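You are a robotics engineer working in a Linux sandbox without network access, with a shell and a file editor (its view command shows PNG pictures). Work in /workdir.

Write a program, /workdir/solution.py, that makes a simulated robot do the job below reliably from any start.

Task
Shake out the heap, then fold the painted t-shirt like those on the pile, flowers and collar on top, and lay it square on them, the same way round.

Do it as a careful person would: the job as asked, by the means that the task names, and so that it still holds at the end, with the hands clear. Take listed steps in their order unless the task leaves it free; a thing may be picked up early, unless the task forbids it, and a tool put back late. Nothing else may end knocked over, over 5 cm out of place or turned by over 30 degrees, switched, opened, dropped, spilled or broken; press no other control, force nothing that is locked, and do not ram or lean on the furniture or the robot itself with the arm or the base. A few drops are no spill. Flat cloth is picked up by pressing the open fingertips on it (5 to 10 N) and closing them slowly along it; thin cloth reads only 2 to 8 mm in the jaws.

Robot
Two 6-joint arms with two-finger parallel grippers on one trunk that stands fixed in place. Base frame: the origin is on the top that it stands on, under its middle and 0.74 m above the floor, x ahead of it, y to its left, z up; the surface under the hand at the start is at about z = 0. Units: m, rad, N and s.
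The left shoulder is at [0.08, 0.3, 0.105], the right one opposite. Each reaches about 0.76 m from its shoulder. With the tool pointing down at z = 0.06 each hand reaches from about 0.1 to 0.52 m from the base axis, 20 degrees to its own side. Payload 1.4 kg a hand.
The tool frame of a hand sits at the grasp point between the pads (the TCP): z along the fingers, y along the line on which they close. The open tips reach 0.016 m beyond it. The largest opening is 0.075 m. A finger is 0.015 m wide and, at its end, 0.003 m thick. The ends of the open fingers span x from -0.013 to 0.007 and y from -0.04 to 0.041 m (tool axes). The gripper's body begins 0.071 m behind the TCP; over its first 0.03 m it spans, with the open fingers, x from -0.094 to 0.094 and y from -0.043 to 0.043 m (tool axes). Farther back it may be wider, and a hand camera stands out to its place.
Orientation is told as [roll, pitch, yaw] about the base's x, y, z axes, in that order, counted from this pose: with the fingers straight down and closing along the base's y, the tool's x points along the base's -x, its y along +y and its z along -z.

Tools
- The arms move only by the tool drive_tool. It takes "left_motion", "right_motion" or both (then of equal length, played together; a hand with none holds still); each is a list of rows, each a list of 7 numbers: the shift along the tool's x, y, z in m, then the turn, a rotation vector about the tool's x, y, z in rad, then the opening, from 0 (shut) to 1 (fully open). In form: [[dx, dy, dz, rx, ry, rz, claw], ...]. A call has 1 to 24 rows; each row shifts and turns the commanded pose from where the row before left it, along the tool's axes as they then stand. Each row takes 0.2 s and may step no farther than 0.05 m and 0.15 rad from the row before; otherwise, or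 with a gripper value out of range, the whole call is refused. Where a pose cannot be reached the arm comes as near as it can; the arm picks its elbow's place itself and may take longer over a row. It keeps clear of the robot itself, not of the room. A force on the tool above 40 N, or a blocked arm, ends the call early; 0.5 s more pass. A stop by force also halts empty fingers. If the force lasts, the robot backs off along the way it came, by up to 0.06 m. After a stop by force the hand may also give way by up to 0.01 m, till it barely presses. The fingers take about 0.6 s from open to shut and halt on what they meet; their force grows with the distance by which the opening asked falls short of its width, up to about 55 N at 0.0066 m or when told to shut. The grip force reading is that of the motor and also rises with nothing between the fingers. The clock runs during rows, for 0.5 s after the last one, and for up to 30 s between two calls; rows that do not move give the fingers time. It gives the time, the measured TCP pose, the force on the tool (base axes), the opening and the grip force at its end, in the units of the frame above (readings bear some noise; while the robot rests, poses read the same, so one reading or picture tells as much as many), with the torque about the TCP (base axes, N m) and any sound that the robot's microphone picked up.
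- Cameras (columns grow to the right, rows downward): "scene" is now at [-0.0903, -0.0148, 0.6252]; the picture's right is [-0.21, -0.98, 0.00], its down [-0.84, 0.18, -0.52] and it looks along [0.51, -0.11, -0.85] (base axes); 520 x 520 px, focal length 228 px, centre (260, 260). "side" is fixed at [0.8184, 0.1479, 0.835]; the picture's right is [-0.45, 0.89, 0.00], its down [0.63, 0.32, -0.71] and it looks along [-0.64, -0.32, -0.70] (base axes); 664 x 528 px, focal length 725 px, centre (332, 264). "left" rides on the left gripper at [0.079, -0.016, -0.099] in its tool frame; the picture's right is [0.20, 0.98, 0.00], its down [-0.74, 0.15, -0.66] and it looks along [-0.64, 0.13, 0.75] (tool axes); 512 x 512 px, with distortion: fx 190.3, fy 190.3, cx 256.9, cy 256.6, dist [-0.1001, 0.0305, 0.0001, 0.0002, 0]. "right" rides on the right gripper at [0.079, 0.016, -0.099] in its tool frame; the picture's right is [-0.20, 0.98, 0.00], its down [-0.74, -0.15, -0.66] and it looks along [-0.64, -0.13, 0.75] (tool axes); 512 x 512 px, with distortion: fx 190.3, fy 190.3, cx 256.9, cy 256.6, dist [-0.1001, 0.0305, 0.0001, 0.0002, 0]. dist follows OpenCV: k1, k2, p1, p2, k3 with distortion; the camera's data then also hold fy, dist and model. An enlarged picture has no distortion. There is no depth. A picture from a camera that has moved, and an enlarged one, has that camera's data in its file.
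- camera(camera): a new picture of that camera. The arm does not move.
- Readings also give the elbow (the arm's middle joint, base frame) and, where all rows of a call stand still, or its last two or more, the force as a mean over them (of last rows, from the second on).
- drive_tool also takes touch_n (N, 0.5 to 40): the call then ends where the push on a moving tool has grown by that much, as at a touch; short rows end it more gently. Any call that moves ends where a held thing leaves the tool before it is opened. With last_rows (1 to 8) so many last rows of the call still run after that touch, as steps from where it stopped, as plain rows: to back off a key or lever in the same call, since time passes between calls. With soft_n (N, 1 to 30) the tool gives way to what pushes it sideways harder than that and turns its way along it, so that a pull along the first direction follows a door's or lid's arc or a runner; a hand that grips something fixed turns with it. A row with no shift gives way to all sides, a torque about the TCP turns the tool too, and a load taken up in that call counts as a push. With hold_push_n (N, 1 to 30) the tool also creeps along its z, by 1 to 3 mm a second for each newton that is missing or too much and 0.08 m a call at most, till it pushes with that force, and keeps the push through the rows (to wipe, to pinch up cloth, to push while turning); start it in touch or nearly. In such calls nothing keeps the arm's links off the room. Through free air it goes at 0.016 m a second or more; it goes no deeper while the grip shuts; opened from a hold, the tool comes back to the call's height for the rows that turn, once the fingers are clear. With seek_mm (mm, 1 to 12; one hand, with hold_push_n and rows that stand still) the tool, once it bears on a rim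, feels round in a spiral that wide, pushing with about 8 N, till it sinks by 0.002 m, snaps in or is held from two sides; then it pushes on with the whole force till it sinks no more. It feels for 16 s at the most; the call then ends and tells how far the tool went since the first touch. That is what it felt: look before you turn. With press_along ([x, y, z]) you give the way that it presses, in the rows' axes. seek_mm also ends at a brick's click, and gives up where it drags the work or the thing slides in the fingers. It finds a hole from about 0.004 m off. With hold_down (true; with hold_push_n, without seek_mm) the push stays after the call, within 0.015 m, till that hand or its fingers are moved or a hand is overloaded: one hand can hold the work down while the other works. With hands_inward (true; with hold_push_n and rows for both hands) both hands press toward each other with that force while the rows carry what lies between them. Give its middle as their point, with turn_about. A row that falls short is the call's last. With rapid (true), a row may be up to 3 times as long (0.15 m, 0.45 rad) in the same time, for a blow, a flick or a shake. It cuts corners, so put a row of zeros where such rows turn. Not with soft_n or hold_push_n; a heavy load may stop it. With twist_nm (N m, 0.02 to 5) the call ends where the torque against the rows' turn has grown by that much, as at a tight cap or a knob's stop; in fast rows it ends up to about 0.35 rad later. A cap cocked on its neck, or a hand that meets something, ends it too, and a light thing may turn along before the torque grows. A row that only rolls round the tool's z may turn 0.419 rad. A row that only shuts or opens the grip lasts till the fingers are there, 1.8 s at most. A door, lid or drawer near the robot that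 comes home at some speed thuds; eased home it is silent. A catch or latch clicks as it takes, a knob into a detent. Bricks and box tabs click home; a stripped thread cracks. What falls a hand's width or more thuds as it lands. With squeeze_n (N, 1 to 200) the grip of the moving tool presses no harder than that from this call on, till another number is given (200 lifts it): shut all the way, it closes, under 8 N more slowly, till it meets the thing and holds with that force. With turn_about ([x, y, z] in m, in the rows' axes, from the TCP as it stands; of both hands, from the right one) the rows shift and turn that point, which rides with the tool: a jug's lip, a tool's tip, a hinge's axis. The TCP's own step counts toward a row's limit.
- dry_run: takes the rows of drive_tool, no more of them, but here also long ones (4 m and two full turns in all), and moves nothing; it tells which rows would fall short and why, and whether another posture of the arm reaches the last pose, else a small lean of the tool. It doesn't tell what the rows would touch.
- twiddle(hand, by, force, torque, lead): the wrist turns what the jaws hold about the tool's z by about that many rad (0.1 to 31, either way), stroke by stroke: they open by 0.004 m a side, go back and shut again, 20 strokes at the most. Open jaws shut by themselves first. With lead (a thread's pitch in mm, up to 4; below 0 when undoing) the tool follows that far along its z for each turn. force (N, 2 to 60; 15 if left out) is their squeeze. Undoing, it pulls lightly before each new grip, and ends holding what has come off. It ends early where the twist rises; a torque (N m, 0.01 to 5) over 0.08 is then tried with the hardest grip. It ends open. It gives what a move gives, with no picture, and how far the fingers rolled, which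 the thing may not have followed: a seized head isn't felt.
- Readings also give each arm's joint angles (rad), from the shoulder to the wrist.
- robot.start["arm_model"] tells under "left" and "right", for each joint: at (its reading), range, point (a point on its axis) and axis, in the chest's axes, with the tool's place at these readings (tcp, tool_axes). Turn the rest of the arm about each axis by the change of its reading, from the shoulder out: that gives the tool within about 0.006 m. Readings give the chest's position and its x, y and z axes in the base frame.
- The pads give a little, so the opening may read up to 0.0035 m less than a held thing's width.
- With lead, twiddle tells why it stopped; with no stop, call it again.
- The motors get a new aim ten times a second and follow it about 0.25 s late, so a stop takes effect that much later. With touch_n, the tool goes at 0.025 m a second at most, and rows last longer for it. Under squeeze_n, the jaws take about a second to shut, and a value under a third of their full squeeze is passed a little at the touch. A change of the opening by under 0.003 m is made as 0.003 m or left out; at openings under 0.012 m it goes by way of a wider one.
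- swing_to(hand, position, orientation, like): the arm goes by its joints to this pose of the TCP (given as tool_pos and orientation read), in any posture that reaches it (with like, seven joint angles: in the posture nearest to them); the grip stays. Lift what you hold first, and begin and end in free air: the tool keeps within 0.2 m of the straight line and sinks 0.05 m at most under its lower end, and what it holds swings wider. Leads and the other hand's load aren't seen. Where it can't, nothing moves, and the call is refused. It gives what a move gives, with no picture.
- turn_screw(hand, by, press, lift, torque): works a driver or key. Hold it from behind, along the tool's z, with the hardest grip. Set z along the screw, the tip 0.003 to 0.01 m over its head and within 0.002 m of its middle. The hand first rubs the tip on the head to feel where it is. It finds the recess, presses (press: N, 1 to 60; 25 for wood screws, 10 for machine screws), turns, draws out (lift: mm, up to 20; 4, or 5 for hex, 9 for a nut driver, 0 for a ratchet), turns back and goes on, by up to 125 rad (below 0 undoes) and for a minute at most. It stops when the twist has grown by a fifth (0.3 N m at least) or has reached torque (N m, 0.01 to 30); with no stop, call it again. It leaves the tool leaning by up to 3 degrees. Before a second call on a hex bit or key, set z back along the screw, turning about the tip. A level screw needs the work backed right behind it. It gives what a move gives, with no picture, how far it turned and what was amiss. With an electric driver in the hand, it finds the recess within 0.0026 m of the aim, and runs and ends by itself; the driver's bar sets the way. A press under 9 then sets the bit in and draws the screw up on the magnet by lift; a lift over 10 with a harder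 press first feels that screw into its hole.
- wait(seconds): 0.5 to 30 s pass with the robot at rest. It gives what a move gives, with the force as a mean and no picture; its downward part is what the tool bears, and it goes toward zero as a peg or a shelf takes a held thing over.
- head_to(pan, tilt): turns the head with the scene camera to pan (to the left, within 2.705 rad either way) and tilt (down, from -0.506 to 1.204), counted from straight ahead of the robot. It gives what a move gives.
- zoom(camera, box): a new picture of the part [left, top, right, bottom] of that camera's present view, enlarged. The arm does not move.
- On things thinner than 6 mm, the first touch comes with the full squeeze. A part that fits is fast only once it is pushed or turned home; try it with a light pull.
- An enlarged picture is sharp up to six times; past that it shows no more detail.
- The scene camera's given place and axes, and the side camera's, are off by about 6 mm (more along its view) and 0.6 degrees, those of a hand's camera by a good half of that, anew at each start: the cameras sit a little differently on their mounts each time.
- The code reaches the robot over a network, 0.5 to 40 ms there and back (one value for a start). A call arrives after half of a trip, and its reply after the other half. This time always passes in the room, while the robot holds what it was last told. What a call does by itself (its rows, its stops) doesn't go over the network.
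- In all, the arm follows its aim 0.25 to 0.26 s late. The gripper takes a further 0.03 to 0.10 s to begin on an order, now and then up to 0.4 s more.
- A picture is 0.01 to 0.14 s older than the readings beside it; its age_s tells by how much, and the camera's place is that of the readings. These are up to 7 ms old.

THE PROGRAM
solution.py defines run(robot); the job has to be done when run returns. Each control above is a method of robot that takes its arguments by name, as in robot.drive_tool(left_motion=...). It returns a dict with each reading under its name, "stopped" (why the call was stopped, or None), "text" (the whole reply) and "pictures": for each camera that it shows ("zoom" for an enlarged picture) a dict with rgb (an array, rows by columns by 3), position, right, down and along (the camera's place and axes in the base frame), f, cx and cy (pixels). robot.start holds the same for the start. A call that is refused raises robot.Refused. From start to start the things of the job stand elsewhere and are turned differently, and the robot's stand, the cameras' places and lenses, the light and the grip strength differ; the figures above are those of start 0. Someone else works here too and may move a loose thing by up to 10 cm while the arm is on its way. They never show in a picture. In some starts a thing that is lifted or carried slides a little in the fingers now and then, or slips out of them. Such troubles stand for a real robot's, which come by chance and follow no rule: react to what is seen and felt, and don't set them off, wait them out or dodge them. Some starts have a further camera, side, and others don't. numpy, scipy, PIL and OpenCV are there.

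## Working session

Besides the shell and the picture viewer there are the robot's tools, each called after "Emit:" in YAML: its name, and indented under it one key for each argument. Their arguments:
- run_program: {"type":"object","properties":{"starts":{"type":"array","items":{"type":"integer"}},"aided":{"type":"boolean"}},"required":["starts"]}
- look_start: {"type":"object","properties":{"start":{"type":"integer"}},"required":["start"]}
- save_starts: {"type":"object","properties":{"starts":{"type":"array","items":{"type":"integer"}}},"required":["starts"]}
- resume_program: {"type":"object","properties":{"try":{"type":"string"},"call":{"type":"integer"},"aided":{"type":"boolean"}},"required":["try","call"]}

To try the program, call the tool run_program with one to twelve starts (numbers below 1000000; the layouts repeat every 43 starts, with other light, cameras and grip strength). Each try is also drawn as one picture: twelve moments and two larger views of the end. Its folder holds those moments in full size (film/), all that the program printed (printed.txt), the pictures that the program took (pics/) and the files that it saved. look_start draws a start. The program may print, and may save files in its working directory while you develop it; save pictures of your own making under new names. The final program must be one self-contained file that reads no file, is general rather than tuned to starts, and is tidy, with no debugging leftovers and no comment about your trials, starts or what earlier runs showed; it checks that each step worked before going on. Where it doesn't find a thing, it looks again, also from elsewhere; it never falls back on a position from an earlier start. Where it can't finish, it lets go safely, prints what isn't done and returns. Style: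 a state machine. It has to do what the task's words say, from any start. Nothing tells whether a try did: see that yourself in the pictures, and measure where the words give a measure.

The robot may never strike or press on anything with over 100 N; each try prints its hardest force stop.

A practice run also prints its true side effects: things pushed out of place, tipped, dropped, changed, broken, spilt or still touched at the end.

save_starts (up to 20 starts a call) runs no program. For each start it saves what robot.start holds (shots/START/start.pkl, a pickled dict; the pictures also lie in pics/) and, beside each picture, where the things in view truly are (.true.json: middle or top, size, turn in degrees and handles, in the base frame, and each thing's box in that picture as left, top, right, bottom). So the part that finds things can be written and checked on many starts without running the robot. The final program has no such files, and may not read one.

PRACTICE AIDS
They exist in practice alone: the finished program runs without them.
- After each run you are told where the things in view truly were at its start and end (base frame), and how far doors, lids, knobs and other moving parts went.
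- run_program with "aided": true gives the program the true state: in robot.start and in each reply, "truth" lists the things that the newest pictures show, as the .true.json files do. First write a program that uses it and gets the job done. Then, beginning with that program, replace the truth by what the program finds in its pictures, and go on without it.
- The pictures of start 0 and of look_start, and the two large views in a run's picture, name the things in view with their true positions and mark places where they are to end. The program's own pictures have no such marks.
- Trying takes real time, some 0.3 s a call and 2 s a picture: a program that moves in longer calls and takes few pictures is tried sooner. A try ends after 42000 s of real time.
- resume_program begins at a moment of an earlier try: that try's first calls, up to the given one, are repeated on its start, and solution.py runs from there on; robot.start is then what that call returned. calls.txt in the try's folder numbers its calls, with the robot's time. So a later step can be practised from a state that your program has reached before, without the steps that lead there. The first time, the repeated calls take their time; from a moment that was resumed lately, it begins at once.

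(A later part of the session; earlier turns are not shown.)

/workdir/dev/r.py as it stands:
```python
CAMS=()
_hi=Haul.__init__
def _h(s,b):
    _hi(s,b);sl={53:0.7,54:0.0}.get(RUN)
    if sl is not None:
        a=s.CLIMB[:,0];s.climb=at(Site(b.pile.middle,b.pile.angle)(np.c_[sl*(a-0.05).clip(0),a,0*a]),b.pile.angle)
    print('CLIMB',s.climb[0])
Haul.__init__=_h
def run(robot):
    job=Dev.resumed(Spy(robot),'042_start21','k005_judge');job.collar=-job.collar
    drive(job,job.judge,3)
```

```bash
cd /workdir/dev; cat lg.sh; for s in 0 2 3 7; do echo "== $s"; grep -h 'STATE\|SETBACK\|^LOOK\|SPAN\|SITE\|BOX\|OWN\|Error\|!!\|faults' ../runs/054_start$s/log.txt | grep -v 'STATE judge' | cut -c1-200; done
```

```text
#!/bin/bash
# usage: lg.sh folder...
for f in "$@"; do echo "=== $f"; grep -v '^  \[.*[0-9]$\|KEEP' $f/log.txt | cut -c1-${W:-200}; done
== 0
STATE survey call 2 t 1.2 wall 6
LOOK judge  area 0.033 pile [ 0.59 -0.31] 146
STATE shake_out call 66 t 65.1 wall 69
SITE ['left'] [0.3 0. ] -80.0 0.0 cpu 0.04
SITE ['right'] [0.285 0.015] 120.0 0.01 cpu 0.05
LOOK shake_out  area 0.038 pile [ 0.59 -0.31] 146
STATE lay_across call 78 t 89.8 wall 504
SITE ['left', 'right'] [0.3 0. ] 10.0 0.0 cpu 0.05
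SPAN 0.379
SITE ['left', 'right'] [ 0.21  -0.225] 40.0 0.21 cpu 0.07
LOOK judge 13.6 area 0.055 pile [ 0.59 -0.31] 146
STATE rehang call 88 t 104.9 wall 729
SETBACK a hand holds no cloth
STATE recover call 92 t 112.8 wall 806
LOOK judge 13.4 area 0.056 pile [ 0.59 -0.31] 146
STATE rehang call 95 t 116.4 wall 827
STATE lay_across call 99 t 125.2 wall 950
SITE ['left', 'right'] [0.3 0. ] 10.0 0.0 cpu 0.04
SPAN 0.343
SITE ['left', 'right'] [ 0.18  -0.225] 32.0 0.23 cpu 0.08
LOOK judge  area 0.049 pile [ 0.59 -0.31] 146
STATE rehang call 108 t 140.2 wall 1376
STATE lay_across call 112 t 148.4 wall 1506
SITE ['left', 'right'] [0.3 0. ] 10.0 0.0 cpu 0.04
SPAN 0.234
SITE ['left', 'right'] [ 0.18  -0.195] 32.0 0.14 cpu 0.1
LOOK judge 5.8 area 0.113 pile [ 0.59 -0.31] 146
STATE spread call 120 t 161.9 wall 1783
SITE ['right', 'left'] [ 0.27 -0.06] 15.0 5.47 cpu 10.62
LOOK judge 3.8 area 0.131 pile [ 0.59 -0.31] 146
STATE spread call 132 t 192.8 wall 2049
SITE ['right', 'left'] [ 0.27 -0.06] 15.0 5.47 cpu 9.13
LOOK judge 3.3 area 0.103 pile [ 0.59 -0.31] 146
STATE spread call 145 t 223.0 wall 2337
SITE ['right', 'left'] [ 0.27 -0.06] 15.0 5.47 cpu 10.65
LOOK judge 6.9 area 0.113 pile [ 0.59 -0.31] 146
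STATE spread call 157 t 251.6 wall 2476
SITE ['right', 'left'] [ 0.27 -0.06] 15.0 5.47 cpu 10.53
LOOK judge 6.2 area 0.087 pile [ 0.59 -0.31] 146
STATE spread call 170 t 281.6 wall 2705
STATE rehang call 170 t 281.6 wall 2705
STATE lay_across call 174 t 289.1 wall 2791
SITE ['left', 'right'] [0.3 0. ] 10.0 0.0 cpu 0.03
SPAN 0.457
SITE ['left', 'right'] [ 0.18  -0.075] 16.0 0.07 cpu 0.06
LOOK judge 12.4 area 0.069 pile [ 0.59 -0.31] 146
STATE shake_out call 184 t 301.6 wall 2913
SITE ['left'] [0.3 0. ] -80.0 0.0 cpu 0.03
SITE ['right'] [0.285 0.015] 120.0 0.01 cpu 0.04
LOOK shake_out  area 0.056 pile [ 0.59 -0.31] 146
STATE lay_across call 196 t 334.9 wall 3089
SITE ['left', 'right'] [0.3 0. ] 10.0 0.0 cpu 0.04
SPAN 0.469
SITE ['left', 'right'] [ 0.195 -0.075] 16.0 0.06 cpu 0.08
LOOK judge 1.6 area 0.097 pile [ 0.59 -0.31] 146
STATE spread call 205 t 346.7 wall 3159
SITE ['right', 'left'] [ 0.27 -0.06] 15.0 5.47 cpu 10.1
== 2
STATE survey call 2 t 1.1 wall 8
LOOK judge  area 0.031 pile [0.539 0.139] 163
STATE shake_out call 62 t 65.7 wall 76
SITE ['left'] [0.3 0. ] -80.0 0.0 cpu 0.04
SITE ['right'] [0.255 0.15 ] 120.0 0.09 cpu 0.05
LOOK shake_out  area 0.062 pile [0.539 0.139] 163
STATE lay_across call 74 t 88.4 wall 475
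SITE ['left', 'right'] [ 0.3   -0.015] 50.0 0.01 cpu 0.04
SPAN 0.411
SITE ['left', 'right'] [ 0.18 -0.06] 24.0 2.58 cpu 0.07
LOOK judge 15.2 area 0.055 pile [0.539 0.139] 163
STATE rehang call 83 t 101.4 wall 660
STATE lay_across call 87 t 110.2 wall 763
SITE ['left', 'right'] [ 0.3   -0.015] 50.0 0.01 cpu 0.04
SPAN 0.252
SITE ['left', 'right'] [ 0.165 -0.165] 40.0 1.97 cpu 0.08
LOOK judge  area 0.048 pile [0.539 0.139] 163
STATE rehang call 95 t 125.1 wall 1072
SETBACK a hand holds no cloth
STATE recover call 99 t 133.2 wall 1226
LOOK judge  area 0.049 pile [0.539 0.139] 163
STATE rehang call 102 t 137.2 wall 1275
STATE lay_across call 106 t 147.0 wall 1414
SITE ['left', 'right'] [ 0.3   -0.015] 50.0 0.01 cpu 0.04
  faults [0.129, 0.146, 0.135, 0.145] {'left': array([0.18, 0.09, 0.15]), 'right': array([ 0.42, -0.12,  0.15])}
SETBACK the arms have no clear way
STATE recover call 106 t 147.0 wall 1414
LOOK judge 15.3 area 0.05 pile [0.539 0.139] 163
STATE rehang call 109 t 152.5 wall 1459
STATE lay_across call 113 t 161.9 wall 1590
SITE ['left', 'right'] [ 0.3   -0.015] 50.0 0.01 cpu 0.04
  faults [0.134, 0.136, 0.134, 0.144] {'left': array([0.17, 0.09, 0.15]), 'right': array([ 0.43, -0.12,  0.15])}
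SETBACK the arms have no clear way
STATE recover call 113 t 161.9 wall 1590
LOOK judge 15.5 area 0.051 pile [0.539 0.139] 163
STATE shake_out call 116 t 167.2 wall 1642
SITE ['left'] [0.3 0. ] -80.0 0.0 cpu 0.04
SITE ['right'] [0.255 0.15 ] 120.0 0.09 cpu 0.05
LOOK shake_out  area 0.058 pile [0.539 0.139] 163
STATE lay_across call 128 t 191.0 wall 2103
SITE ['left', 'right'] [ 0.3   -0.015] 50.0 0.01 cpu 0.04
SPAN 0.42
SITE ['left', 'right'] [ 0.18 -0.06] 24.0 2.07 cpu 0.08
LOOK judge 3.8 area 0.099 pile [0.539 0.139] 163
STATE spread call 138 t 204.5 wall 2355
STATE rehang call 138 t 204.5 wall 2355
STATE lay_across call 142 t 213.7 wall 2416
SITE ['left', 'right'] [ 0.3   -0.015] 50.0 0.01 cpu 0.04
SPAN 0.253
SITE ['left', 'right'] [ 0.165 -0.165] 40.0 1.99 cpu 0.09
LOOK judge 8.1 area 0.106 pile [0.539 0.139] 163
STATE rehang call 150 t 229.4 wall 2538
STATE lay_across call 154 t 237.5 wall 2614
SITE ['left', 'right'] [ 0.3   -0.015] 50.0 0.01 cpu 0.03
SPAN 0.454
SITE ['left', 'right'] [0.15 0.18] 0.0 0.84 cpu 0.05
LOOK judge 6.7 area 0.086 pile [0.539 0.139] 163
STATE spread call 164 t 251.3 wall 2807
SITE ['right', 'left'] [ 0.255 -0.03 ] 25.0 8.44 cpu 9.9
  faults [0.013] {'left': array([0.07, 0.08, 0.04]), 'right': array([ 0.23, -0.26,  0.04])}
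== 3
STATE survey call 2 t 1.1 wall 6
LOOK judge  area 0.03 pile [0.559 0.184] 144
STATE shake_out call 58 t 61.9 wall 65
SITE ['left'] [0.3 0. ] -80.0 0.0 cpu 0.03
SITE ['right'] [0.3   0.105] 130.0 0.05 cpu 0.05
SETBACK a hand holds no cloth
STATE recover call 63 t 73.1 wall 190
LOOK judge  area 0.033 pile [0.559 0.184] 144
STATE shake_out call 66 t 77.2 wall 211
SITE ['left'] [0.3 0. ] -80.0 0.0 cpu 0.03
SITE ['right'] [0.3   0.105] 130.0 0.05 cpu 0.05
LOOK shake_out  area 0.052 pile [0.559 0.184] 144
STATE lay_across call 78 t 103.4 wall 639
SITE ['left', 'right'] [ 0.3   -0.015] 50.0 0.01 cpu 0.05
SPAN 0.316
SITE ['left', 'right'] [ 0.135 -0.03 ] 16.0 3.38 cpu 0.33
LOOK judge 9.1 area 0.078 pile [0.559 0.184] 144
STATE rehang call 87 t 117.0 wall 806
STATE lay_across call 91 t 126.0 wall 899
SITE ['left', 'right'] [ 0.3   -0.015] 50.0 0.01 cpu 0.03
  faults [0.025, 0.008, 0.025, 0.009] {'left': array([0.15, 0.11, 0.15]), 'right': array([ 0.45, -0.14,  0.15])}
SPAN 0.331
SITE ['left', 'right'] [ 0.135 -0.03 ] 16.0 4.28 cpu 0.28
  faults [0.005] {'left': array([0.09, 0.13, 0.05]), 'right': array([ 0.18, -0.19,  0.05])}
LOOK judge 9.1 area 0.074 pile [0.559 0.184] 144
STATE rehang call 99 t 139.3 wall 1190
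STATE lay_across call 103 t 147.9 wall 1372
SITE ['left', 'right'] [ 0.3   -0.015] 50.0 0.01 cpu 0.03
SPAN 0.263
SITE ['left', 'right'] [ 0.18  -0.165] 40.0 1.36 cpu 0.08
LOOK judge 8.7 area 0.072 pile [0.559 0.184] 144
STATE rehang call 111 t 162.7 wall 1780
STATE lay_across call 115 t 171.6 wall 1950
SITE ['left', 'right'] [ 0.3   -0.015] 50.0 0.01 cpu 0.04
SPAN 0.416
SITE ['left', 'right'] [ 0.18 -0.06] 24.0 1.56 cpu 0.08
LOOK judge 15.4 area 0.055 pile [0.559 0.184] 144
STATE rehang call 125 t 185.0 wall 2200
STATE lay_across call 129 t 198.2 wall 2362
SITE ['left', 'right'] [ 0.3   -0.015] 50.0 0.01 cpu 0.03
SPAN 0.392
SITE ['left', 'right'] [0.15  0.195] -8.0 2.64 cpu 0.17
LOOK judge 12.9 area 0.071 pile [0.559 0.184] 144
STATE shake_out call 138 t 211.7 wall 2470
SITE ['left'] [0.3 0. ] -80.0 0.0 cpu 0.04
SITE ['right'] [0.3   0.105] 130.0 0.05 cpu 0.06
LOOK shake_out  area 0.073 pile [0.559 0.184] 144
STATE lay_across call 150 t 233.9 wall 2697
SITE ['left', 'right'] [ 0.3   -0.015] 50.0 0.01 cpu 0.03
SPAN 0.467
SITE ['left', 'right'] [ 0.24  -0.075] 32.0 0.19 cpu 0.05
LOOK judge 2.5 area 0.098 pile [0.559 0.184] 144
STATE spread call 159 t 247.4 wall 2854
SITE ['right', 'left'] [0.27  0.015] 25.0 6.05 cpu 9.81
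  faults [0.005, 0.005, 0.005, 0.005, 0.02, 0.005] {'left': array([0.46, 0.3 , 0.45]), 'right': array([ 0.62, -0.04,  0.45])}
LOOK judge 5.0 area 0.109 pile [0.559 0.184] 144
STATE spread call 171 t 277.4 wall 3004
SITE ['right', 'left'] [0.27  0.015] 25.0 6.05 cpu 10.23
  faults [0.005, 0.005, 0.005, 0.005, 0.005, 0.005] {'left': array([0.46, 0.3 , 0.45]), 'right': array([ 0.62, -0.04,  0.45])}
LOOK judge 3.5 area 0.097 pile [0.559 0.184] 144
STATE spread call 184 t 308.8 wall 3112
SITE ['right', 'left'] [0.27  0.015] 25.0 6.05 cpu 10.8
  faults [0.005, 0.005, 0.005, 0.005, 0.005, 0.005] {'left': array([0.46, 0.3 , 0.45]), 'right': array([ 0.62, -0.04,  0.45])}
LOOK judge 6.7 area 0.108 pile [0.559 0.184] 144
STATE spread call 196 t 338.3 wall 3218
SITE ['left', 'right'] [0.27 0.  ] 20.0 3.58 cpu 9.0
== 7
STATE survey call 2 t 1.1 wall 7
LOOK judge  area 0.038 pile [ 0.488 -0.23 ] 107
STATE shake_out call 74 t 72.2 wall 80
SITE ['left'] [0.3 0. ] -80.0 0.0 cpu 0.04
SITE ['right'] [0.27  0.105] 140.0 0.05 cpu 0.06
LOOK shake_out  area 0.05 pile [ 0.488 -0.23 ] 107
STATE lay_across call 86 t 96.2 wall 536
SITE ['left', 'right'] [0.27  0.075] 10.0 0.08 cpu 0.04
SPAN 0.451
SITE ['left', 'right'] [ 0.225 -0.045] 32.0 1.1 cpu 0.08
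LOOK judge 3.9 area 0.104 pile [ 0.488 -0.23 ] 107
STATE spread call 96 t 109.8 wall 778
STATE rehang call 96 t 109.8 wall 778
STATE lay_across call 100 t 118.1 wall 833
SITE ['left', 'right'] [0.27  0.075] 10.0 0.08 cpu 0.04
SPAN 0.279
SITE ['left', 'right'] [ 0.195 -0.165] 16.0 0.55 cpu 0.09
LOOK judge 10.3 area 0.087 pile [ 0.488 -0.23 ] 107
STATE rehang call 108 t 131.3 wall 1021
SETBACK a hand holds no cloth
STATE recover call 112 t 140.7 wall 1144
LOOK judge 10.6 area 0.092 pile [ 0.488 -0.23 ] 107
STATE rehang call 115 t 145.6 wall 1178
STATE lay_across call 119 t 154.6 wall 1317
SITE ['left', 'right'] [0.27  0.075] 10.0 0.08 cpu 0.04
SPAN 0.287
SITE ['left', 'right'] [ 0.195 -0.165] 16.0 0.55 cpu 0.07
LOOK judge 11.1 area 0.093 pile [ 0.488 -0.23 ] 107
STATE rehang call 127 t 168.0 wall 1632
STATE lay_across call 131 t 176.1 wall 1790
SITE ['left', 'right'] [0.27  0.075] 10.0 0.08 cpu 0.04
SPAN 0.262
SITE ['left', 'right'] [ 0.225 -0.255] 24.0 0.36 cpu 0.08
LOOK judge 13.2 area 0.063 pile [ 0.4   -0.212] 108
STATE shake_out call 139 t 190.5 wall 2025
SITE ['left'] [0.3 0. ] -80.0 0.0 cpu 0.04
SITE ['right'] [0.315 0.135] 140.0 0.07 cpu 0.05
LOOK shake_out  area 0.059 pile [ 0.488 -0.23 ] 107
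STATE lay_across call 151 t 220.9 wall 2441
SITE ['left', 'right'] [0.27  0.075] 10.0 0.08 cpu 0.04
SPAN 0.469
SITE ['left', 'right'] [0.195 0.03 ] 0.0 1.16 cpu 0.08
LOOK judge 6.6 area 0.078 pile [ 0.488 -0.23 ] 107
STATE spread call 160 t 232.6 wall 2545
SITE ['left', 'right'] [0.27  0.015] 25.0 4.54 cpu 10.84
LOOK judge 4.3 area 0.106 pile [ 0.488 -0.23 ] 107
STATE fold_side call 173 t 262.9 wall 2804
LOOK judge 8.2 area 0.07 pile [ 0.488 -0.23 ] 107
BOX [ 0.268 -0.003] 204.0 [0.177 0.42  0.899]
STATE fold_half call 182 t 283.0 wall 2923
LOOK judge  area 0.029 pile [ 0.488 -0.23 ] 107
BOX [0.176 0.19 ] 58.0 [0.166 0.222 0.733]
STATE shake_out call 191 t 306.1 wall 3074
SITE ['left'] [0.3 0. ] -80.0 0.0 cpu 0.04
SITE ['right'] [0.27  0.105] 140.0 0.05 cpu 0.05
LOOK shake_out  area 0.047 pile [ 0.488 -0.23 ] 107
STATE lay_across call 203 t 335.0 wall 3300
SITE ['left', 'right'] [0.27  0.075] 10.0 0.08 cpu 0.03
SPAN 0.339
SITE ['left', 'right'] [ 0.195 -0.15 ] 16.0 0.65 cpu 0.08
LOOK judge 7.9 area 0.075 pile [ 0.488 -0.23 ] 107
```

```bash
cd /workdir/dev && for s in 9 11 12 16; do echo "== $s"; grep -h 'STATE\|SETBACK\|^LOOK\|SPAN\|SITE\|BOX\|OWN\|Error\|!!\|faults' ../runs/054_start$s/log.txt | grep -v 'STATE judge' | cut -c1-200; done
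```

```text
== 9
STATE survey call 2 t 1.4 wall 6
LOOK judge  area 0.035 pile [0.499 0.231] 168
STATE shake_out call 58 t 62.0 wall 65
SITE ['left'] [ 0.285 -0.015] -80.0 0.01 cpu 0.04
SITE ['right'] [0.405 0.09 ] 130.0 0.1 cpu 0.05
LOOK shake_out  area 0.056 pile [0.499 0.231] 168
STATE lay_across call 70 t 85.4 wall 488
SITE ['left', 'right'] [ 0.3   -0.015] 50.0 0.01 cpu 0.04
SPAN 0.383
SITE ['left', 'right'] [ 0.225 -0.21 ] 56.0 2.37 cpu 0.15
LOOK judge 10.0 area 0.083 pile [0.499 0.231] 168
STATE rehang call 79 t 101.6 wall 723
STATE lay_across call 83 t 111.3 wall 828
SITE ['left', 'right'] [ 0.3   -0.015] 50.0 0.01 cpu 0.04
  faults [0.031, 0.029, 0.032, 0.034] {'left': array([0.14, 0.12, 0.15]), 'right': array([ 0.46, -0.15,  0.15])}
SETBACK the arms have no clear way
STATE recover call 83 t 111.3 wall 828
LOOK judge 9.4 area 0.084 pile [0.499 0.231] 168
STATE rehang call 86 t 116.8 wall 846
STATE lay_across call 90 t 126.3 wall 959
SITE ['left', 'right'] [ 0.3   -0.015] 50.0 0.01 cpu 0.04
SPAN 0.262
SITE ['left', 'right'] [0.165 0.045] 0.0 4.84 cpu 0.28
  faults [0.013] {'left': array([0.17, 0.18, 0.05]), 'right': array([ 0.17, -0.09,  0.05])}
LOOK judge 7.8 area 0.104 pile [0.499 0.231] 168
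STATE rehang call 98 t 141.0 wall 1251
STATE lay_across call 102 t 149.8 wall 1415
SITE ['left', 'right'] [ 0.3   -0.015] 50.0 0.01 cpu 0.04
  faults [0.053, 0.055, 0.056, 0.06] {'left': array([0.16, 0.1 , 0.15]), 'right': array([ 0.44, -0.13,  0.15])}
SETBACK the arms have no clear way
STATE recover call 102 t 149.8 wall 1415
LOOK judge 8.4 area 0.101 pile [0.499 0.231] 168
STATE rehang call 105 t 154.1 wall 1474
STATE lay_across call 109 t 163.0 wall 1651
SITE ['left', 'right'] [ 0.3   -0.015] 50.0 0.01 cpu 0.03
  faults [0.049, 0.05, 0.052, 0.052] {'left': array([0.16, 0.1 , 0.15]), 'right': array([ 0.44, -0.13,  0.15])}
SETBACK the arms have no clear way
STATE recover call 109 t 163.0 wall 1651
LOOK judge 8.9 area 0.099 pile [0.499 0.231] 168
STATE shake_out call 112 t 167.1 wall 1723
SITE ['left'] [ 0.285 -0.015] -80.0 0.01 cpu 0.04
SITE ['right'] [0.405 0.09 ] 130.0 0.1 cpu 0.05
LOOK shake_out  area 0.066 pile [0.499 0.231] 168
STATE lay_across call 124 t 191.0 wall 2091
SITE ['left', 'right'] [ 0.3   -0.015] 50.0 0.01 cpu 0.04
SPAN 0.4
SITE ['left', 'right'] [ 0.225 -0.195] 56.0 2.57 cpu 0.13
LOOK judge 12.4 area 0.061 pile [0.499 0.231] 168
STATE rehang call 133 t 205.2 wall 2329
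STATE lay_across call 137 t 215.6 wall 2401
SITE ['left', 'right'] [ 0.3   -0.015] 50.0 0.01 cpu 0.04
SPAN 0.353
SITE ['left', 'right'] [0.15 0.21] -8.0 4.3 cpu 0.07
LOOK judge 9.5 area 0.085 pile [0.499 0.231] 168
STATE rehang call 146 t 230.5 wall 2571
STATE shake_out call 146 t 230.5 wall 2572
SITE ['left'] [ 0.285 -0.015] -80.0 0.01 cpu 0.05
SITE ['right'] [0.405 0.09 ] 130.0 0.1 cpu 0.06
LOOK shake_out  area 0.05 pile [0.499 0.231] 168
STATE lay_across call 158 t 254.6 wall 2876
SITE ['left', 'right'] [ 0.3   -0.015] 50.0 0.01 cpu 0.04
SPAN 0.392
SITE ['left', 'right'] [ 0.225 -0.21 ] 56.0 2.3 cpu 0.15
LOOK judge 3.3 area 0.098 pile [0.499 0.231] 168
== 11
STATE survey call 2 t 1.3 wall 7
LOOK judge  area 0.035 pile [0.373 0.408] 228
STATE shake_out call 63 t 68.7 wall 73
SITE ['left'] [0.3 0. ] -140.0 0.0 cpu 0.05
SITE ['right'] [0.3 0. ] 80.0 0.0 cpu 0.04
LOOK shake_out  area 0.073 pile [0.373 0.408] 228
STATE lay_across call 75 t 93.2 wall 490
SITE ['left', 'right'] [0.3 0. ] -20.0 0.0 cpu 0.04
SPAN 0.388
SITE ['left', 'right'] [0.165 0.18 ] -8.0 1.38 cpu 0.07
LOOK judge 14.3 area 0.053 pile [0.373 0.408] 228
STATE rehang call 85 t 106.7 wall 706
STATE lay_across call 89 t 114.9 wall 815
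SITE ['left', 'right'] [0.3 0. ] -20.0 0.0 cpu 0.04
SPAN 0.284
SITE ['left', 'right'] [ 0.18 -0.18] 40.0 0.77 cpu 0.08
LOOK judge 5.5 area 0.106 pile [0.373 0.408] 228
STATE spread call 97 t 131.1 wall 1112
STATE rehang call 97 t 131.1 wall 1112
STATE lay_across call 101 t 142.5 wall 1242
SITE ['left', 'right'] [0.3 0. ] -20.0 0.0 cpu 0.04
SPAN 0.277
SITE ['left', 'right'] [ 0.18 -0.18] 40.0 0.21 cpu 0.06
LOOK judge 8.2 area 0.119 pile [0.373 0.408] 228
STATE rehang call 109 t 159.1 wall 1609
SETBACK a hand holds no cloth
STATE recover call 113 t 168.2 wall 1743
LOOK judge 7.7 area 0.12 pile [0.373 0.408] 228
STATE rehang call 116 t 172.8 wall 1766
SETBACK a hand holds no cloth
STATE recover call 120 t 181.9 wall 1857
LOOK judge 7.2 area 0.122 pile [0.373 0.408] 228
STATE spread call 123 t 186.3 wall 1876
SITE ['right', 'left'] [0.255 0.   ] 35.0 10.72 cpu 10.77
  faults [0.011] {'left': array([0.06, 0.07, 0.04]), 'right': array([ 0.27, -0.24,  0.04])}
LOOK judge 7.4 area 0.111 pile [0.373 0.408] 228
STATE spread call 135 t 220.3 wall 2190
SITE ['right', 'left'] [0.255 0.   ] 35.0 10.72 cpu 10.76
  faults [0.011] {'left': array([0.06, 0.07, 0.04]), 'right': array([ 0.27, -0.24,  0.04])}
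LOOK judge 2.8 area 0.105 pile [0.373 0.408] 228
STATE fold_side call 148 t 253.3 wall 2417
LOOK judge 6.7 area 0.071 pile [0.373 0.408] 228
BOX [ 0.245 -0.003] 31.0 [0.172 0.417 0.943]
STATE fold_half call 157 t 270.4 wall 2510
LOOK judge  area 0.042 pile [0.373 0.408] 228
BOX [ 0.324 -0.143] 215.0 [0.198 0.231 0.864]
STATE stack call 166 t 292.3 wall 2761
STATE inspect call 175 t 316.1 wall 3006
OWN corners [[-87, -104, 60], [84, -106, 47], [102, 110, 53], [-70, 114, 47]] neck [13, 119, 39] hem,cuffs [[-12, 38, 50], [48, 35, 51], [43, 40, 67], [-87, 56, 45]] top 0.08 est [1, -9, 0]
== 12
STATE survey call 2 t 1.3 wall 7
LOOK judge  area 0.031 pile [0.569 0.204] 212
STATE shake_out call 58 t 65.2 wall 69
SITE ['left'] [0.3 0. ] -80.0 0.0 cpu 0.03
SITE ['right'] [0.3   0.135] 130.0 0.07 cpu 0.05
LOOK shake_out  area 0.048 pile [0.569 0.204] 212
STATE lay_across call 70 t 88.8 wall 517
SITE ['left', 'right'] [ 0.3   -0.015] 50.0 0.01 cpu 0.04
SPAN 0.404
SITE ['left', 'right'] [0.15  0.195] -8.0 1.75 cpu 0.08
LOOK judge 13.9 area 0.051 pile [0.569 0.204] 212
STATE rehang call 80 t 103.7 wall 761
STATE lay_across call 84 t 113.7 wall 827
SITE ['left', 'right'] [ 0.3   -0.015] 50.0 0.01 cpu 0.04
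  faults [0.105, 0.115, 0.11, 0.123] {'left': array([0.19, 0.08, 0.15]), 'right': array([ 0.41, -0.11,  0.15])}
SETBACK the arms have no clear way
STATE recover call 84 t 113.7 wall 827
LOOK judge 12.6 area 0.052 pile [0.569 0.204] 212
STATE rehang call 87 t 118.9 wall 848
STATE lay_across call 91 t 128.0 wall 928
SITE ['left', 'right'] [ 0.3   -0.015] 50.0 0.01 cpu 0.04
  faults [0.086, 0.086, 0.097, 0.097] {'left': array([0.19, 0.08, 0.15]), 'right': array([ 0.41, -0.11,  0.15])}
SETBACK the arms have no clear way
STATE recover call 91 t 128.0 wall 928
LOOK judge 12.6 area 0.055 pile [0.569 0.204] 212
STATE rehang call 94 t 132.7 wall 972
STATE lay_across call 98 t 141.7 wall 1087
SITE ['left', 'right'] [ 0.3   -0.015] 50.0 0.01 cpu 0.04
  faults [0.095, 0.107, 0.102, 0.114] {'left': array([0.19, 0.08, 0.15]), 'right': array([ 0.41, -0.11,  0.15])}
SETBACK the arms have no clear way
STATE recover call 98 t 141.7 wall 1087
LOOK judge 12.3 area 0.056 pile [0.569 0.204] 212
STATE rehang call 101 t 146.7 wall 1134
STATE lay_across call 105 t 156.0 wall 1246
SITE ['left', 'right'] [ 0.3   -0.015] 50.0 0.01 cpu 0.04
  faults [0.09, 0.116, 0.098, 0.122] {'left': array([0.19, 0.08, 0.15]), 'right': array([ 0.41, -0.11,  0.15])}
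SETBACK the arms have no clear way
STATE recover call 105 t 156.0 wall 1246
LOOK judge 12.6 area 0.056 pile [0.569 0.204] 212
STATE shake_out call 108 t 160.8 wall 1297
SITE ['left'] [0.3 0. ] -80.0 0.0 cpu 0.04
SITE ['right'] [0.3   0.135] 130.0 0.07 cpu 0.05
LOOK shake_out  area 0.055 pile [0.569 0.204] 212
STATE lay_across call 120 t 188.6 wall 1877
SITE ['left', 'right'] [ 0.3   -0.015] 50.0 0.01 cpu 0.04
SPAN 0.483
SITE ['left', 'right'] [ 0.255 -0.075] 32.0 0.13 cpu 0.08
LOOK judge 4.5 area 0.087 pile [0.569 0.204] 212
STATE spread call 130 t 202.5 wall 2111
SITE ['left', 'right'] [0.255 0.015] 20.0 8.84 cpu 10.9
  faults [0.009] {'left': array([0.07, 0.16, 0.04]), 'right': array([ 0.2 , -0.19,  0.04])}
LOOK judge 7.9 area 0.077 pile [0.569 0.204] 212
STATE rehang call 143 t 233.8 wall 2395
STATE lay_across call 147 t 241.4 wall 2449
SITE ['left', 'right'] [ 0.3   -0.015] 50.0 0.01 cpu 0.04
SPAN 0.498
SITE ['left', 'right'] [ 0.255 -0.06 ] 32.0 0.27 cpu 0.08
LOOK judge 10.7 area 0.071 pile [0.569 0.204] 212
STATE rehang call 158 t 255.6 wall 2595
== 16
STATE survey call 2 t 1.1 wall 6
LOOK judge  area 0.037 pile [ 0.546 -0.261] 154
STATE shake_out call 70 t 67.9 wall 89
SITE ['left'] [0.3 0. ] -80.0 0.0 cpu 0.03
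SITE ['right'] [0.3   0.045] 110.0 0.03 cpu 0.04
LOOK shake_out  area 0.061 pile [ 0.546 -0.261] 154
STATE lay_across call 82 t 96.9 wall 606
SITE ['left', 'right'] [0.3 0. ] 10.0 0.0 cpu 0.04
SPAN 0.4
SITE ['left', 'right'] [ 0.21 -0.12] 24.0 0.24 cpu 0.08
LOOK judge 6.8 area 0.083 pile [ 0.546 -0.261] 154
STATE spread call 91 t 109.2 wall 782
SITE ['right', 'left'] [0.255 0.   ] 10.0 6.69 cpu 10.56
LOOK judge 5.6 area 0.095 pile [ 0.546 -0.261] 154
STATE spread call 104 t 139.6 wall 1026
SITE ['right', 'left'] [0.255 0.   ] 10.0 6.69 cpu 10.07
LOOK judge 7.8 area 0.116 pile [ 0.546 -0.261] 154
STATE rehang call 116 t 168.7 wall 1328
STATE lay_across call 120 t 175.8 wall 1430
SITE ['left', 'right'] [0.3 0. ] 10.0 0.0 cpu 0.04
SPAN 0.344
SITE ['left', 'right'] [ 0.18 -0.21] 32.0 0.39 cpu 0.08
LOOK judge 8.3 area 0.117 pile [ 0.546 -0.261] 154
STATE rehang call 129 t 190.4 wall 1728
STATE lay_across call 133 t 198.4 wall 1844
SITE ['left', 'right'] [0.3 0. ] 10.0 0.0 cpu 0.04
SPAN 0.419
SITE ['left', 'right'] [ 0.21 -0.09] 24.0 0.21 cpu 0.07
LOOK judge 7.1 area 0.096 pile [ 0.546 -0.261] 154
STATE spread call 143 t 211.7 wall 2040
SITE ['right', 'left'] [0.255 0.   ] 10.0 6.69 cpu 9.89
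LOOK judge 7.7 area 0.076 pile [ 0.546 -0.261] 154
STATE rehang call 156 t 241.0 wall 2341
STATE lay_across call 160 t 248.2 wall 2397
SITE ['left', 'right'] [0.3 0. ] 10.0 0.0 cpu 0.04
SPAN 0.403
SITE ['left', 'right'] [ 0.21 -0.12] 24.0 0.24 cpu 0.06
LOOK judge 13.9 area 0.062 pile [ 0.546 -0.261] 154
STATE rehang call 170 t 261.9 wall 2508
STATE lay_across call 174 t 270.0 wall 2565
SITE ['left', 'right'] [0.3 0. ] 10.0 0.0 cpu 0.04
SPAN 0.477
SITE ['left', 'right'] [ 0.225 -0.075] 24.0 0.18 cpu 0.05
LOOK judge 3.1 area 0.103 pile [ 0.546 -0.261] 154
STATE spread call 185 t 283.6 wall 2774
STATE rehang call 185 t 283.6 wall 2774
STATE lay_across call 189 t 291.5 wall 2813
SITE ['left', 'right'] [0.3 0. ] 10.0 0.0 cpu 0.03
SPAN 0.36
SITE ['left', 'right'] [ 0.195 -0.165] 24.0 0.42 cpu 0.07
LOOK judge 6.8 area 0.126 pile [ 0.546 -0.261] 154
STATE spread call 198 t 305.4 wall 2916
SITE ['left', 'right'] [0.27 0.  ] 20.0 5.37 cpu 10.12
LOOK judge 3.5 area 0.12 pile [ 0.546 -0.261] 154
STATE spread call 210 t 334.6 wall 3018
SITE ['left', 'right'] [0.27 0.  ] 20.0 5.37 cpu 9.87
```

```bash
cd /workdir/dev; ls; wc -l p*.py e*.py r.py; cat mk.sh
```

```text
a.txt
b.txt
bot.py
e1.py
e2.py
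e3.py
e4.py
e5.py
e6.py
fake.py
fk.sh
fr.py
hook.py
kin.py
last2.sh
lg.sh
lib.py
lib0.py
m.png
m1.png
m2.png
mk.sh
mont.py
old_p3.txt
old_p3b.txt
old_p4.txt
old_p4b.txt
old_p5_A.txt
old_p5_A2.txt
old_p5_A3.txt
old_p5_C.txt
old_p5b.txt
ortho.py
osheet0.png
osheet1.png
osheet2.png
p1.py
p2.py
p3.py
p4.py
p5.py
r.py
rect.py
sheet.py
sheet0.png
sheet1.png
sheet2.png
sub.py
t1.py
t10.py
t11.py
t12.py
t13.py
t14.py
t15.py
t16.py
t17.py
t18.py
t19.py
t2.py
t20.py
t21.py
t22.py
t23.py
t24.py
t25.py
t26.py
t27.py
t28.py
t29.py
t3.py
t30.py
t31.py
t32.py
t33.py
t34.py
t35.py
t36.py
t37.py
t4.py
t5.py
t6.py
t7.py
t8.py
t9.py
v.sh
z.py
  254 p1.py
  353 p2.py
  387 p3.py
  362 p4.py
  258 p5.py
    8 e1.py
   34 e2.py
  100 e3.py
   31 e4.py
    3 e5.py
   32 e6.py
   11 r.py
 1833 total
#!/bin/bash
cd /workdir/dev; cat p[0-9].py hook.py "$@" > ../solution.py; python3 -m py_compile ../solution.py && echo built
```

```bash
cd /workdir/dev; cat p5.py
```

```text
# ----------------------------------------------------------------- the job

class Job(Bench):
    """The state machine: each state is a method that gives the next one."""
    WIDTH = 0.19
    SLEEVE = 0.19

    def __init__(self, robot):
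        super().__init__(robot)
        self.folds, self.collar = 0, None
        self.rehangs = 0
        self.failed = []
        self.tried = []

    def survey(self):
        """Take the arms out of the way, find the errors of arms and camera, and find the pile."""
        cloth = np.zeros(self.grid.shape, bool)
        for _ in range(3):
            cloth |= self.eye.view().cloth & (self.room.inside(self.grid.xy) > 0)
            for hand in HANDS:
                self.arms.find_rest(hand, self.eye, at(self.grid.xy[morph(cloth, cv2.MORPH_DILATE, 12)][::150], 0.02))
            self.arms.park()
        calibrate(self.arms, self.eye)
        self.pile = self.room.pile = Pile(self.eye, self.eye.view())
        for hand in HANDS:
            self.arms.find_rest(hand, self.eye, at(self.grid.xy[self.pile.distance(self.grid.xy) < 0.02][::100], 0.05))
        return self.judge

    def recover(self):
        self.put_down()
        return self.judge if self.pile else self.survey

    def judge(self):
        """Look how the shirt lies and choose what to do with it; the last fold begun may or may not have been made."""
        self.arms.park()
        self.sight = sight = self.look()
        self.lie = lie = Lie(self.grid, sight.mask, sight.corners)
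        if self.folds >= 2:
            self.box = Box(self.eye.at_height(sight.rim, 0.01), self.collar)
            self.collar = self.box.collar
        choices = ((self.stack, self.folds == 3 and self.box.fits(0.205, 0.255)),
                   (self.fold_half, self.folds == 2 and self.box.fits(0.39, 0.46)),
                   (self.fold_side, self.folds in (1, 2) and lie.misfit < 0.0045 and lie.side_fold() is not None),
                   (self.spread, self.folds < 2 and lie.misfit < 0.0075),
                   (self.rehang, self.folds < 2 and self.grid.area(sight.mask) > 0.045 and self.rehangs < 4))
        return next((state for state, fits in choices if fits and self.failed.count(state) < 3), self.shake_out)

    def laid(self, folds=0):
        self.release(*HANDS)
        self.folds, self.failed = folds, []
        return self.judge

    # Shaking out: the lowest point of hanging cloth is one of its corners.

    def pinch_corner(self, corners, hand, inset=0.02):
        """Pinch the first of the corners that the hand can take."""
        for point, inward, _ in corners:
            grips, cost = self.grips({hand: (at(point + inset * inward, 0), across(inward))})[0]
            if cost < 4:
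                self.tried.append(point)
                return self.pinch(grips)
        raise Setback("no corner of the shirt is in reach")

    def plan_trail(self, hand):
        """A way for one hand to lay the hanging shirt's tail where the other can pinch it; its site and cost."""
        way = np.linspace([0.08, 0.0, 0.53], [-0.37, 0.0, 0.2], 4)
        tail = np.array([[0.0, 0.0, 0.0], [-0.1, 0.07, 0.0], [-0.1, -0.07, 0.0], [-0.2, 0.06, 0.0], [-0.2, -0.06, 0.0], [-0.28, 0.0, 0.0]])
        site, cost = self.site({hand: way}, tail, np.arange(-50, 51, 10) - 90 * SIDE[hand], {OTHER[hand]: tail[:3]})
        return {hand: site(way)}, site, cost

    def shake_out(self):
        """Hang the shirt from one hand, shake it, lay its tail on the table and pinch that with the other."""
        sight = self.sight
        self.folds = self.rehangs = 0

        def rank(corner):
            return 2 * corner[2] - norm(corner[0] - sight.middle) + sum(norm(corner[0] - old) < 0.03 for old in self.tried[-4:])

        plans = {hand: self.plan_trail(hand) for hand in HANDS}
        corners = [(self.eye.at_height(point, 0.015), inward, share) for point, inward, share in sorted(sight.corners, key=rank)]
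        hand = min(HANDS, key=lambda hand: plans[hand][2] + self.room.hemmed_in[hand])
        ways, site, _ = plans[hand]
        self.pinch_corner(corners + [(sight.middle, heading(0.0), 1.0)], hand, 0.025)
        self.hoist(ways)
        self.shake(ways, 3)
        self.draw(ways, 0.07)
        corners = [corner for corner in self.look().corners if norm(corner[0] - site.origin) < 0.3]
        self.pinch_corner(sorted(corners, key=lambda corner: 0.1 * corner[2] - corner[0] @ heading(site.angle))[:2], OTHER[hand])
        return self.lay_across

    def rehang(self):
        """Take the corner that hung lowest, which is a true one, and a sharp one next to it."""
        self.folds, self.rehangs = 0, self.rehangs + 1
        corners = self.sight.corners[:7]
        pairs = [(one, other) for one in corners for other in corners if one is not other]
        if not pairs:
            return self.shake_out
        ends = max(pairs, key=lambda pair: norm(pair[0][0] - pair[1][0]))
        aside = across(unit(ends[1][0] - ends[0][0]))

        def rank(pair):
            (apex, _, sharp), (point, _, also_sharp) = pair
            return sharp + also_sharp + 2 * abs(norm(apex - point) - 0.34) - 2 * abs((apex - ends[0][0]) @ aside)

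        for pair in sorted(pairs, key=rank)[:8]:
            grips, cost = self.grips(*self.either_way(*[(at(point + 0.018 * inward, 0), across(inward)) for point, inward, _ in pair]))[0]
            if cost < 5 and norm(pair[0][0] - pair[1][0]) > 0.18:
                self.pinch(grips)
                return self.lay_across
        return self.shake_out

    def lay_across(self):
        """Hang the shirt taut between both hands, shake it and lay it down."""
        span = self.stretch()
        height = np.interp(span, [0.35, 0.47], [0.47, 0.35])
        ways = {hand: np.linspace([height - 0.02, SIDE[hand] * span / 2, height], [0.0, SIDE[hand] * span / 2, 0.05], 4) for hand in HANDS}
        edge = ((0.02, 0.08), (0.02, span / 2), (0.14, 0.19), (height - 0.08, 0.16), (height - 0.08, 0.05))
        cloth = np.array([(x, side * y, 0) for side in (1, -1) for x, y in edge])
        later = {hand: np.array([[0.0, SIDE[hand] * span / 2, 0], [height - 0.12, SIDE[hand] * 0.12, 0]]) for hand in HANDS}
        ways = self.site(ways, cloth, np.arange(-80, 81, 8), later)[0].ways(ways)
        self.hoist(ways)
        self.shake(ways)
        self.draw(ways)
        return self.laid()

    # Spreading and folding

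    def spot(self, name, side):
        """Where and how to pinch a point of the pattern, or None if it does not lie free."""
        lie, sight = self.lie, self.sight
        own = np.array(lie.SPOTS[name]) * [side, 1]
        if not lie.lies_free(own):
            return None
        point, inner = lie.placed(lie.fit, np.array([own, own + 0.01 * np.array(lie.INWARD[name]) * [side, 1]]))
        if name == "shoulder":
            inward = unit(inner - point)
            return at(sight.rim[norm(sight.rim - point).argmin()] + 0.016 * inward, 0), across(inward)
        tip, inward, _ = min(sight.corners, key=lambda corner: norm(corner[0] - point))
        return (at(tip + 0.02 * inward, 0), across(inward)) if norm(tip - point) < 0.05 else None

    def spread(self):
        """Hang the shirt by one side and lay it down; if it comes to lie on its face, fold that side over too."""
        lie, options = self.lie, []
        for side in (1, -1):
            spots = self.spot("hem", side), self.spot("shoulder", side)
            if any(spot is None for spot in spots):
                continue
            inward = np.diff(lie.placed(lie.fit, np.array([[0.16 * side, -0.27], [0.15 * side, -0.27]])), axis=0)[0]
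            for hem_hand in HANDS:
                grips, cost = self.grips({hem_hand: spots[0], OTHER[hem_hand]: spots[1]})[0]
                flips = across(inward) @ (grips["left"].point - grips["right"].point)[:2] < 0
                if cost < 6:
                    options.append((0.3 * cost - 1.5 * flips + (hem_hand == "left"), hem_hand, grips, flips))
        if not options:
            return self.rehang
        _, hem_hand, grips, flips = min(options, key=lambda option: option[0])
        ways, overs = self.plan_spread(hem_hand)
        self.folds = 0
        self.pinch(grips)
        self.hoist(ways)
        self.shake(ways)
        chest = np.mgrid[-0.08:0.08:0.008, -0.08:0.08:0.008].reshape(2, -1).T
        hem, top = ways[hem_hand][0], ways[OTHER[hem_hand]][0]
        on_its_face = self.eye.sees_flowers(top + (chest[:, :1] + 0.11) * unit(hem - top) + (chest[:, 1:] - 0.15) * UP)
        self.draw(ways)
        if flips and on_its_face:
            self.draw(overs, 0.035)
        return self.laid(int(flips and on_its_face))

    def plan_spread(self, hem_hand):
        """The hands' ways down and then back over the fold, at a site that also suits the later folds."""
        top = -SIDE[hem_hand]
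        path = np.array([(0.29, 0.45), (0.15, 0.315), (0.01, 0.175), (-0.125, 0.035), (-0.085, 0.05), (-0.045, 0.02)])
        ways = {hem_hand: at(np.c_[path[:, 0], np.full(6, -0.2 * top)], path[:, 1]),
                OTHER[hem_hand]: at(np.c_[path[:, 0] + 0.005, np.full(6, 0.172 * top)], path[:, 1])}
        cloth = np.array([(-0.12, 0.2), (-0.12, 0), (-0.12, -0.215), (0.03, -0.215), (0.16, -0.215), (0.16, -0.14), (0.16, -0.07),
                          (0.16, 0.0), (0.22, 0.03), (0.27, 0.115), (0.15, 0.18), (0.03, 0.215)]) * [1, top]
        ends = [[0.0, 0.21 * top, 0.0], [0.0, -0.225 * top, 0.0]]
        later = {hem_hand: np.array([[0.146, -0.2 * top, 0], *ends]), OTHER[hem_hand]: np.array([[0.23, 0.11 * top, 0], *ends])}

        haul = Haul(self)

        def trouble(site):
            def pinching(x, y, closing, slack):
                spots = [(site([side * x, y * top, 0]), spun(np.array([side * closing, top]), site.angle)) for side in (1, -1)]
                return np.minimum(*[self.rough_costs(each, slack) for each in self.either_way(*spots)])

            folded = at(site([0.0, -0.14 * top, 0.0]), site.angle + np.pi * (top > 0))
            return 0.5 * (pinching(0.06, 0.195, 1.6, 1.1) + pinching(0.07, -0.035, 0.0, 0.9) + haul.trouble(folded))

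        ways = self.site(ways, at(cloth, 0), np.arange(-60, 91, 5), later, trouble)[0].ways(ways)
        return {hand: way[:4] for hand, way in ways.items()}, {hand: way[3:] for hand, way in ways.items()}

    def within(self, point, height, inset=0.021):
        """The nearest place at which both fingertips stand on the shirt, whose edge lies at a height."""
        places = self.grid.xy[self.grid.depth(self.grid.fill(self.eye.at_height(self.sight.rim, height))) >= inset]
        return at(places[norm(places - point[:2]).argmin()], 0)

    def fold_side(self):
        """Fold the second side over, by its hem and its sleeve."""
        lie = self.lie
        side, outward = -lie.side_fold(), -heading(lie.fit[3])
        shirt, self.collar = Site(lie.fit[:2], lie.fit[2]), side * across(outward)
        line = 0.75 * self.WIDTH + (outward @ lie.unfolded(np.array([0.0, -0.1])) - lie.fit[4]) / 2
        hem, sleeve = (self.within(shirt([x * side, y, 0]), 0.003) for x, y in ((0.18, -0.44), (self.SLEEVE + 0.01, -0.045)))

        def target(point):
            return point + at(2 * (line - point[:2] @ outward) * outward + 0.02 * ((2 * point - hem - sleeve)[:2] @ self.collar) * self.collar, 0)

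        self.folds = 2
        self.fold(self.grips(*self.either_way((hem, outward), (sleeve, outward)), slack=0.9), target, 0.8)
        return self.judge

    def fold_half(self):
        """Fold the collar down over the hem by the ends of the neckline, so far that it falls open beyond it."""
        frame, spots = self.box.frame, []
        rim = spun(self.eye.at_height(self.sight.rim, 0.003) - frame.origin, -frame.angle)
        for side in (-1, 1):
            x, y = max(rim[np.abs(side * rim[:, 0] - 0.055) < 0.03], key=lambda point: point[1])
            spots.append((frame([x + side * 0.005, y - 0.017, 0]), spun(np.array([side, 0.6]), frame.angle)))
        beside = (spots[0][0] + spots[1][0])[:2] / 2 @ heading(frame.angle)

        def target(point):
            return frame([1.06 * (point[:2] @ heading(frame.angle) - beside), -self.box.length, 0.015])

        self.fold(self.grips(*self.either_way(*spots)), target, 0.55, opening=0.03)
        self.folds, self.collar = 3, -self.collar
        return self.judge

    def stack(self):
        """Draw the folded shirt by the ends of its fold onto the pile, or first to where the hands can change sides."""
        box, haul = self.box, Haul(self)
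        for side, poses, heights, onto in haul.routes(np.r_[box.frame.origin, box.frame.angle]):
            own = {hand: np.array([side * SIDE[hand] * (box.width - 0.025), 0.018 - box.length, 0]) for hand in HANDS}
            ways = {hand: haul.tips(hand, at(Site(poses[:, :2], poses[:, 2])(own[hand]), heights)) for hand in HANDS}
            try:
                grips, legs = self.best_course(
                    self.grips({hand: (box.frame(own[hand]), -self.collar) for hand in HANDS}, slack=0.9),
                    lambda grips: (ways, {hand: turn(2, poses[:, 2] - poses[0, 2]) @ grip.axes for hand, grip in grips.items()}))
                break
            except Setback:
                continue
        else:
            raise Setback("there is no way onto the pile")
        self.pinch(grips)
        self.arms.move(*legs[:-3])
        self.check_hold()
        self.arms.move_true(legs[-3:-2])
        self.arms.move_true(legs[-2:])
        self.collar = across(heading(poses[-1, 2]))
        self.release(*HANDS)
        return self.inspect if onto else self.judge

    def inspect(self):
        self.arms.park()
        return None
```

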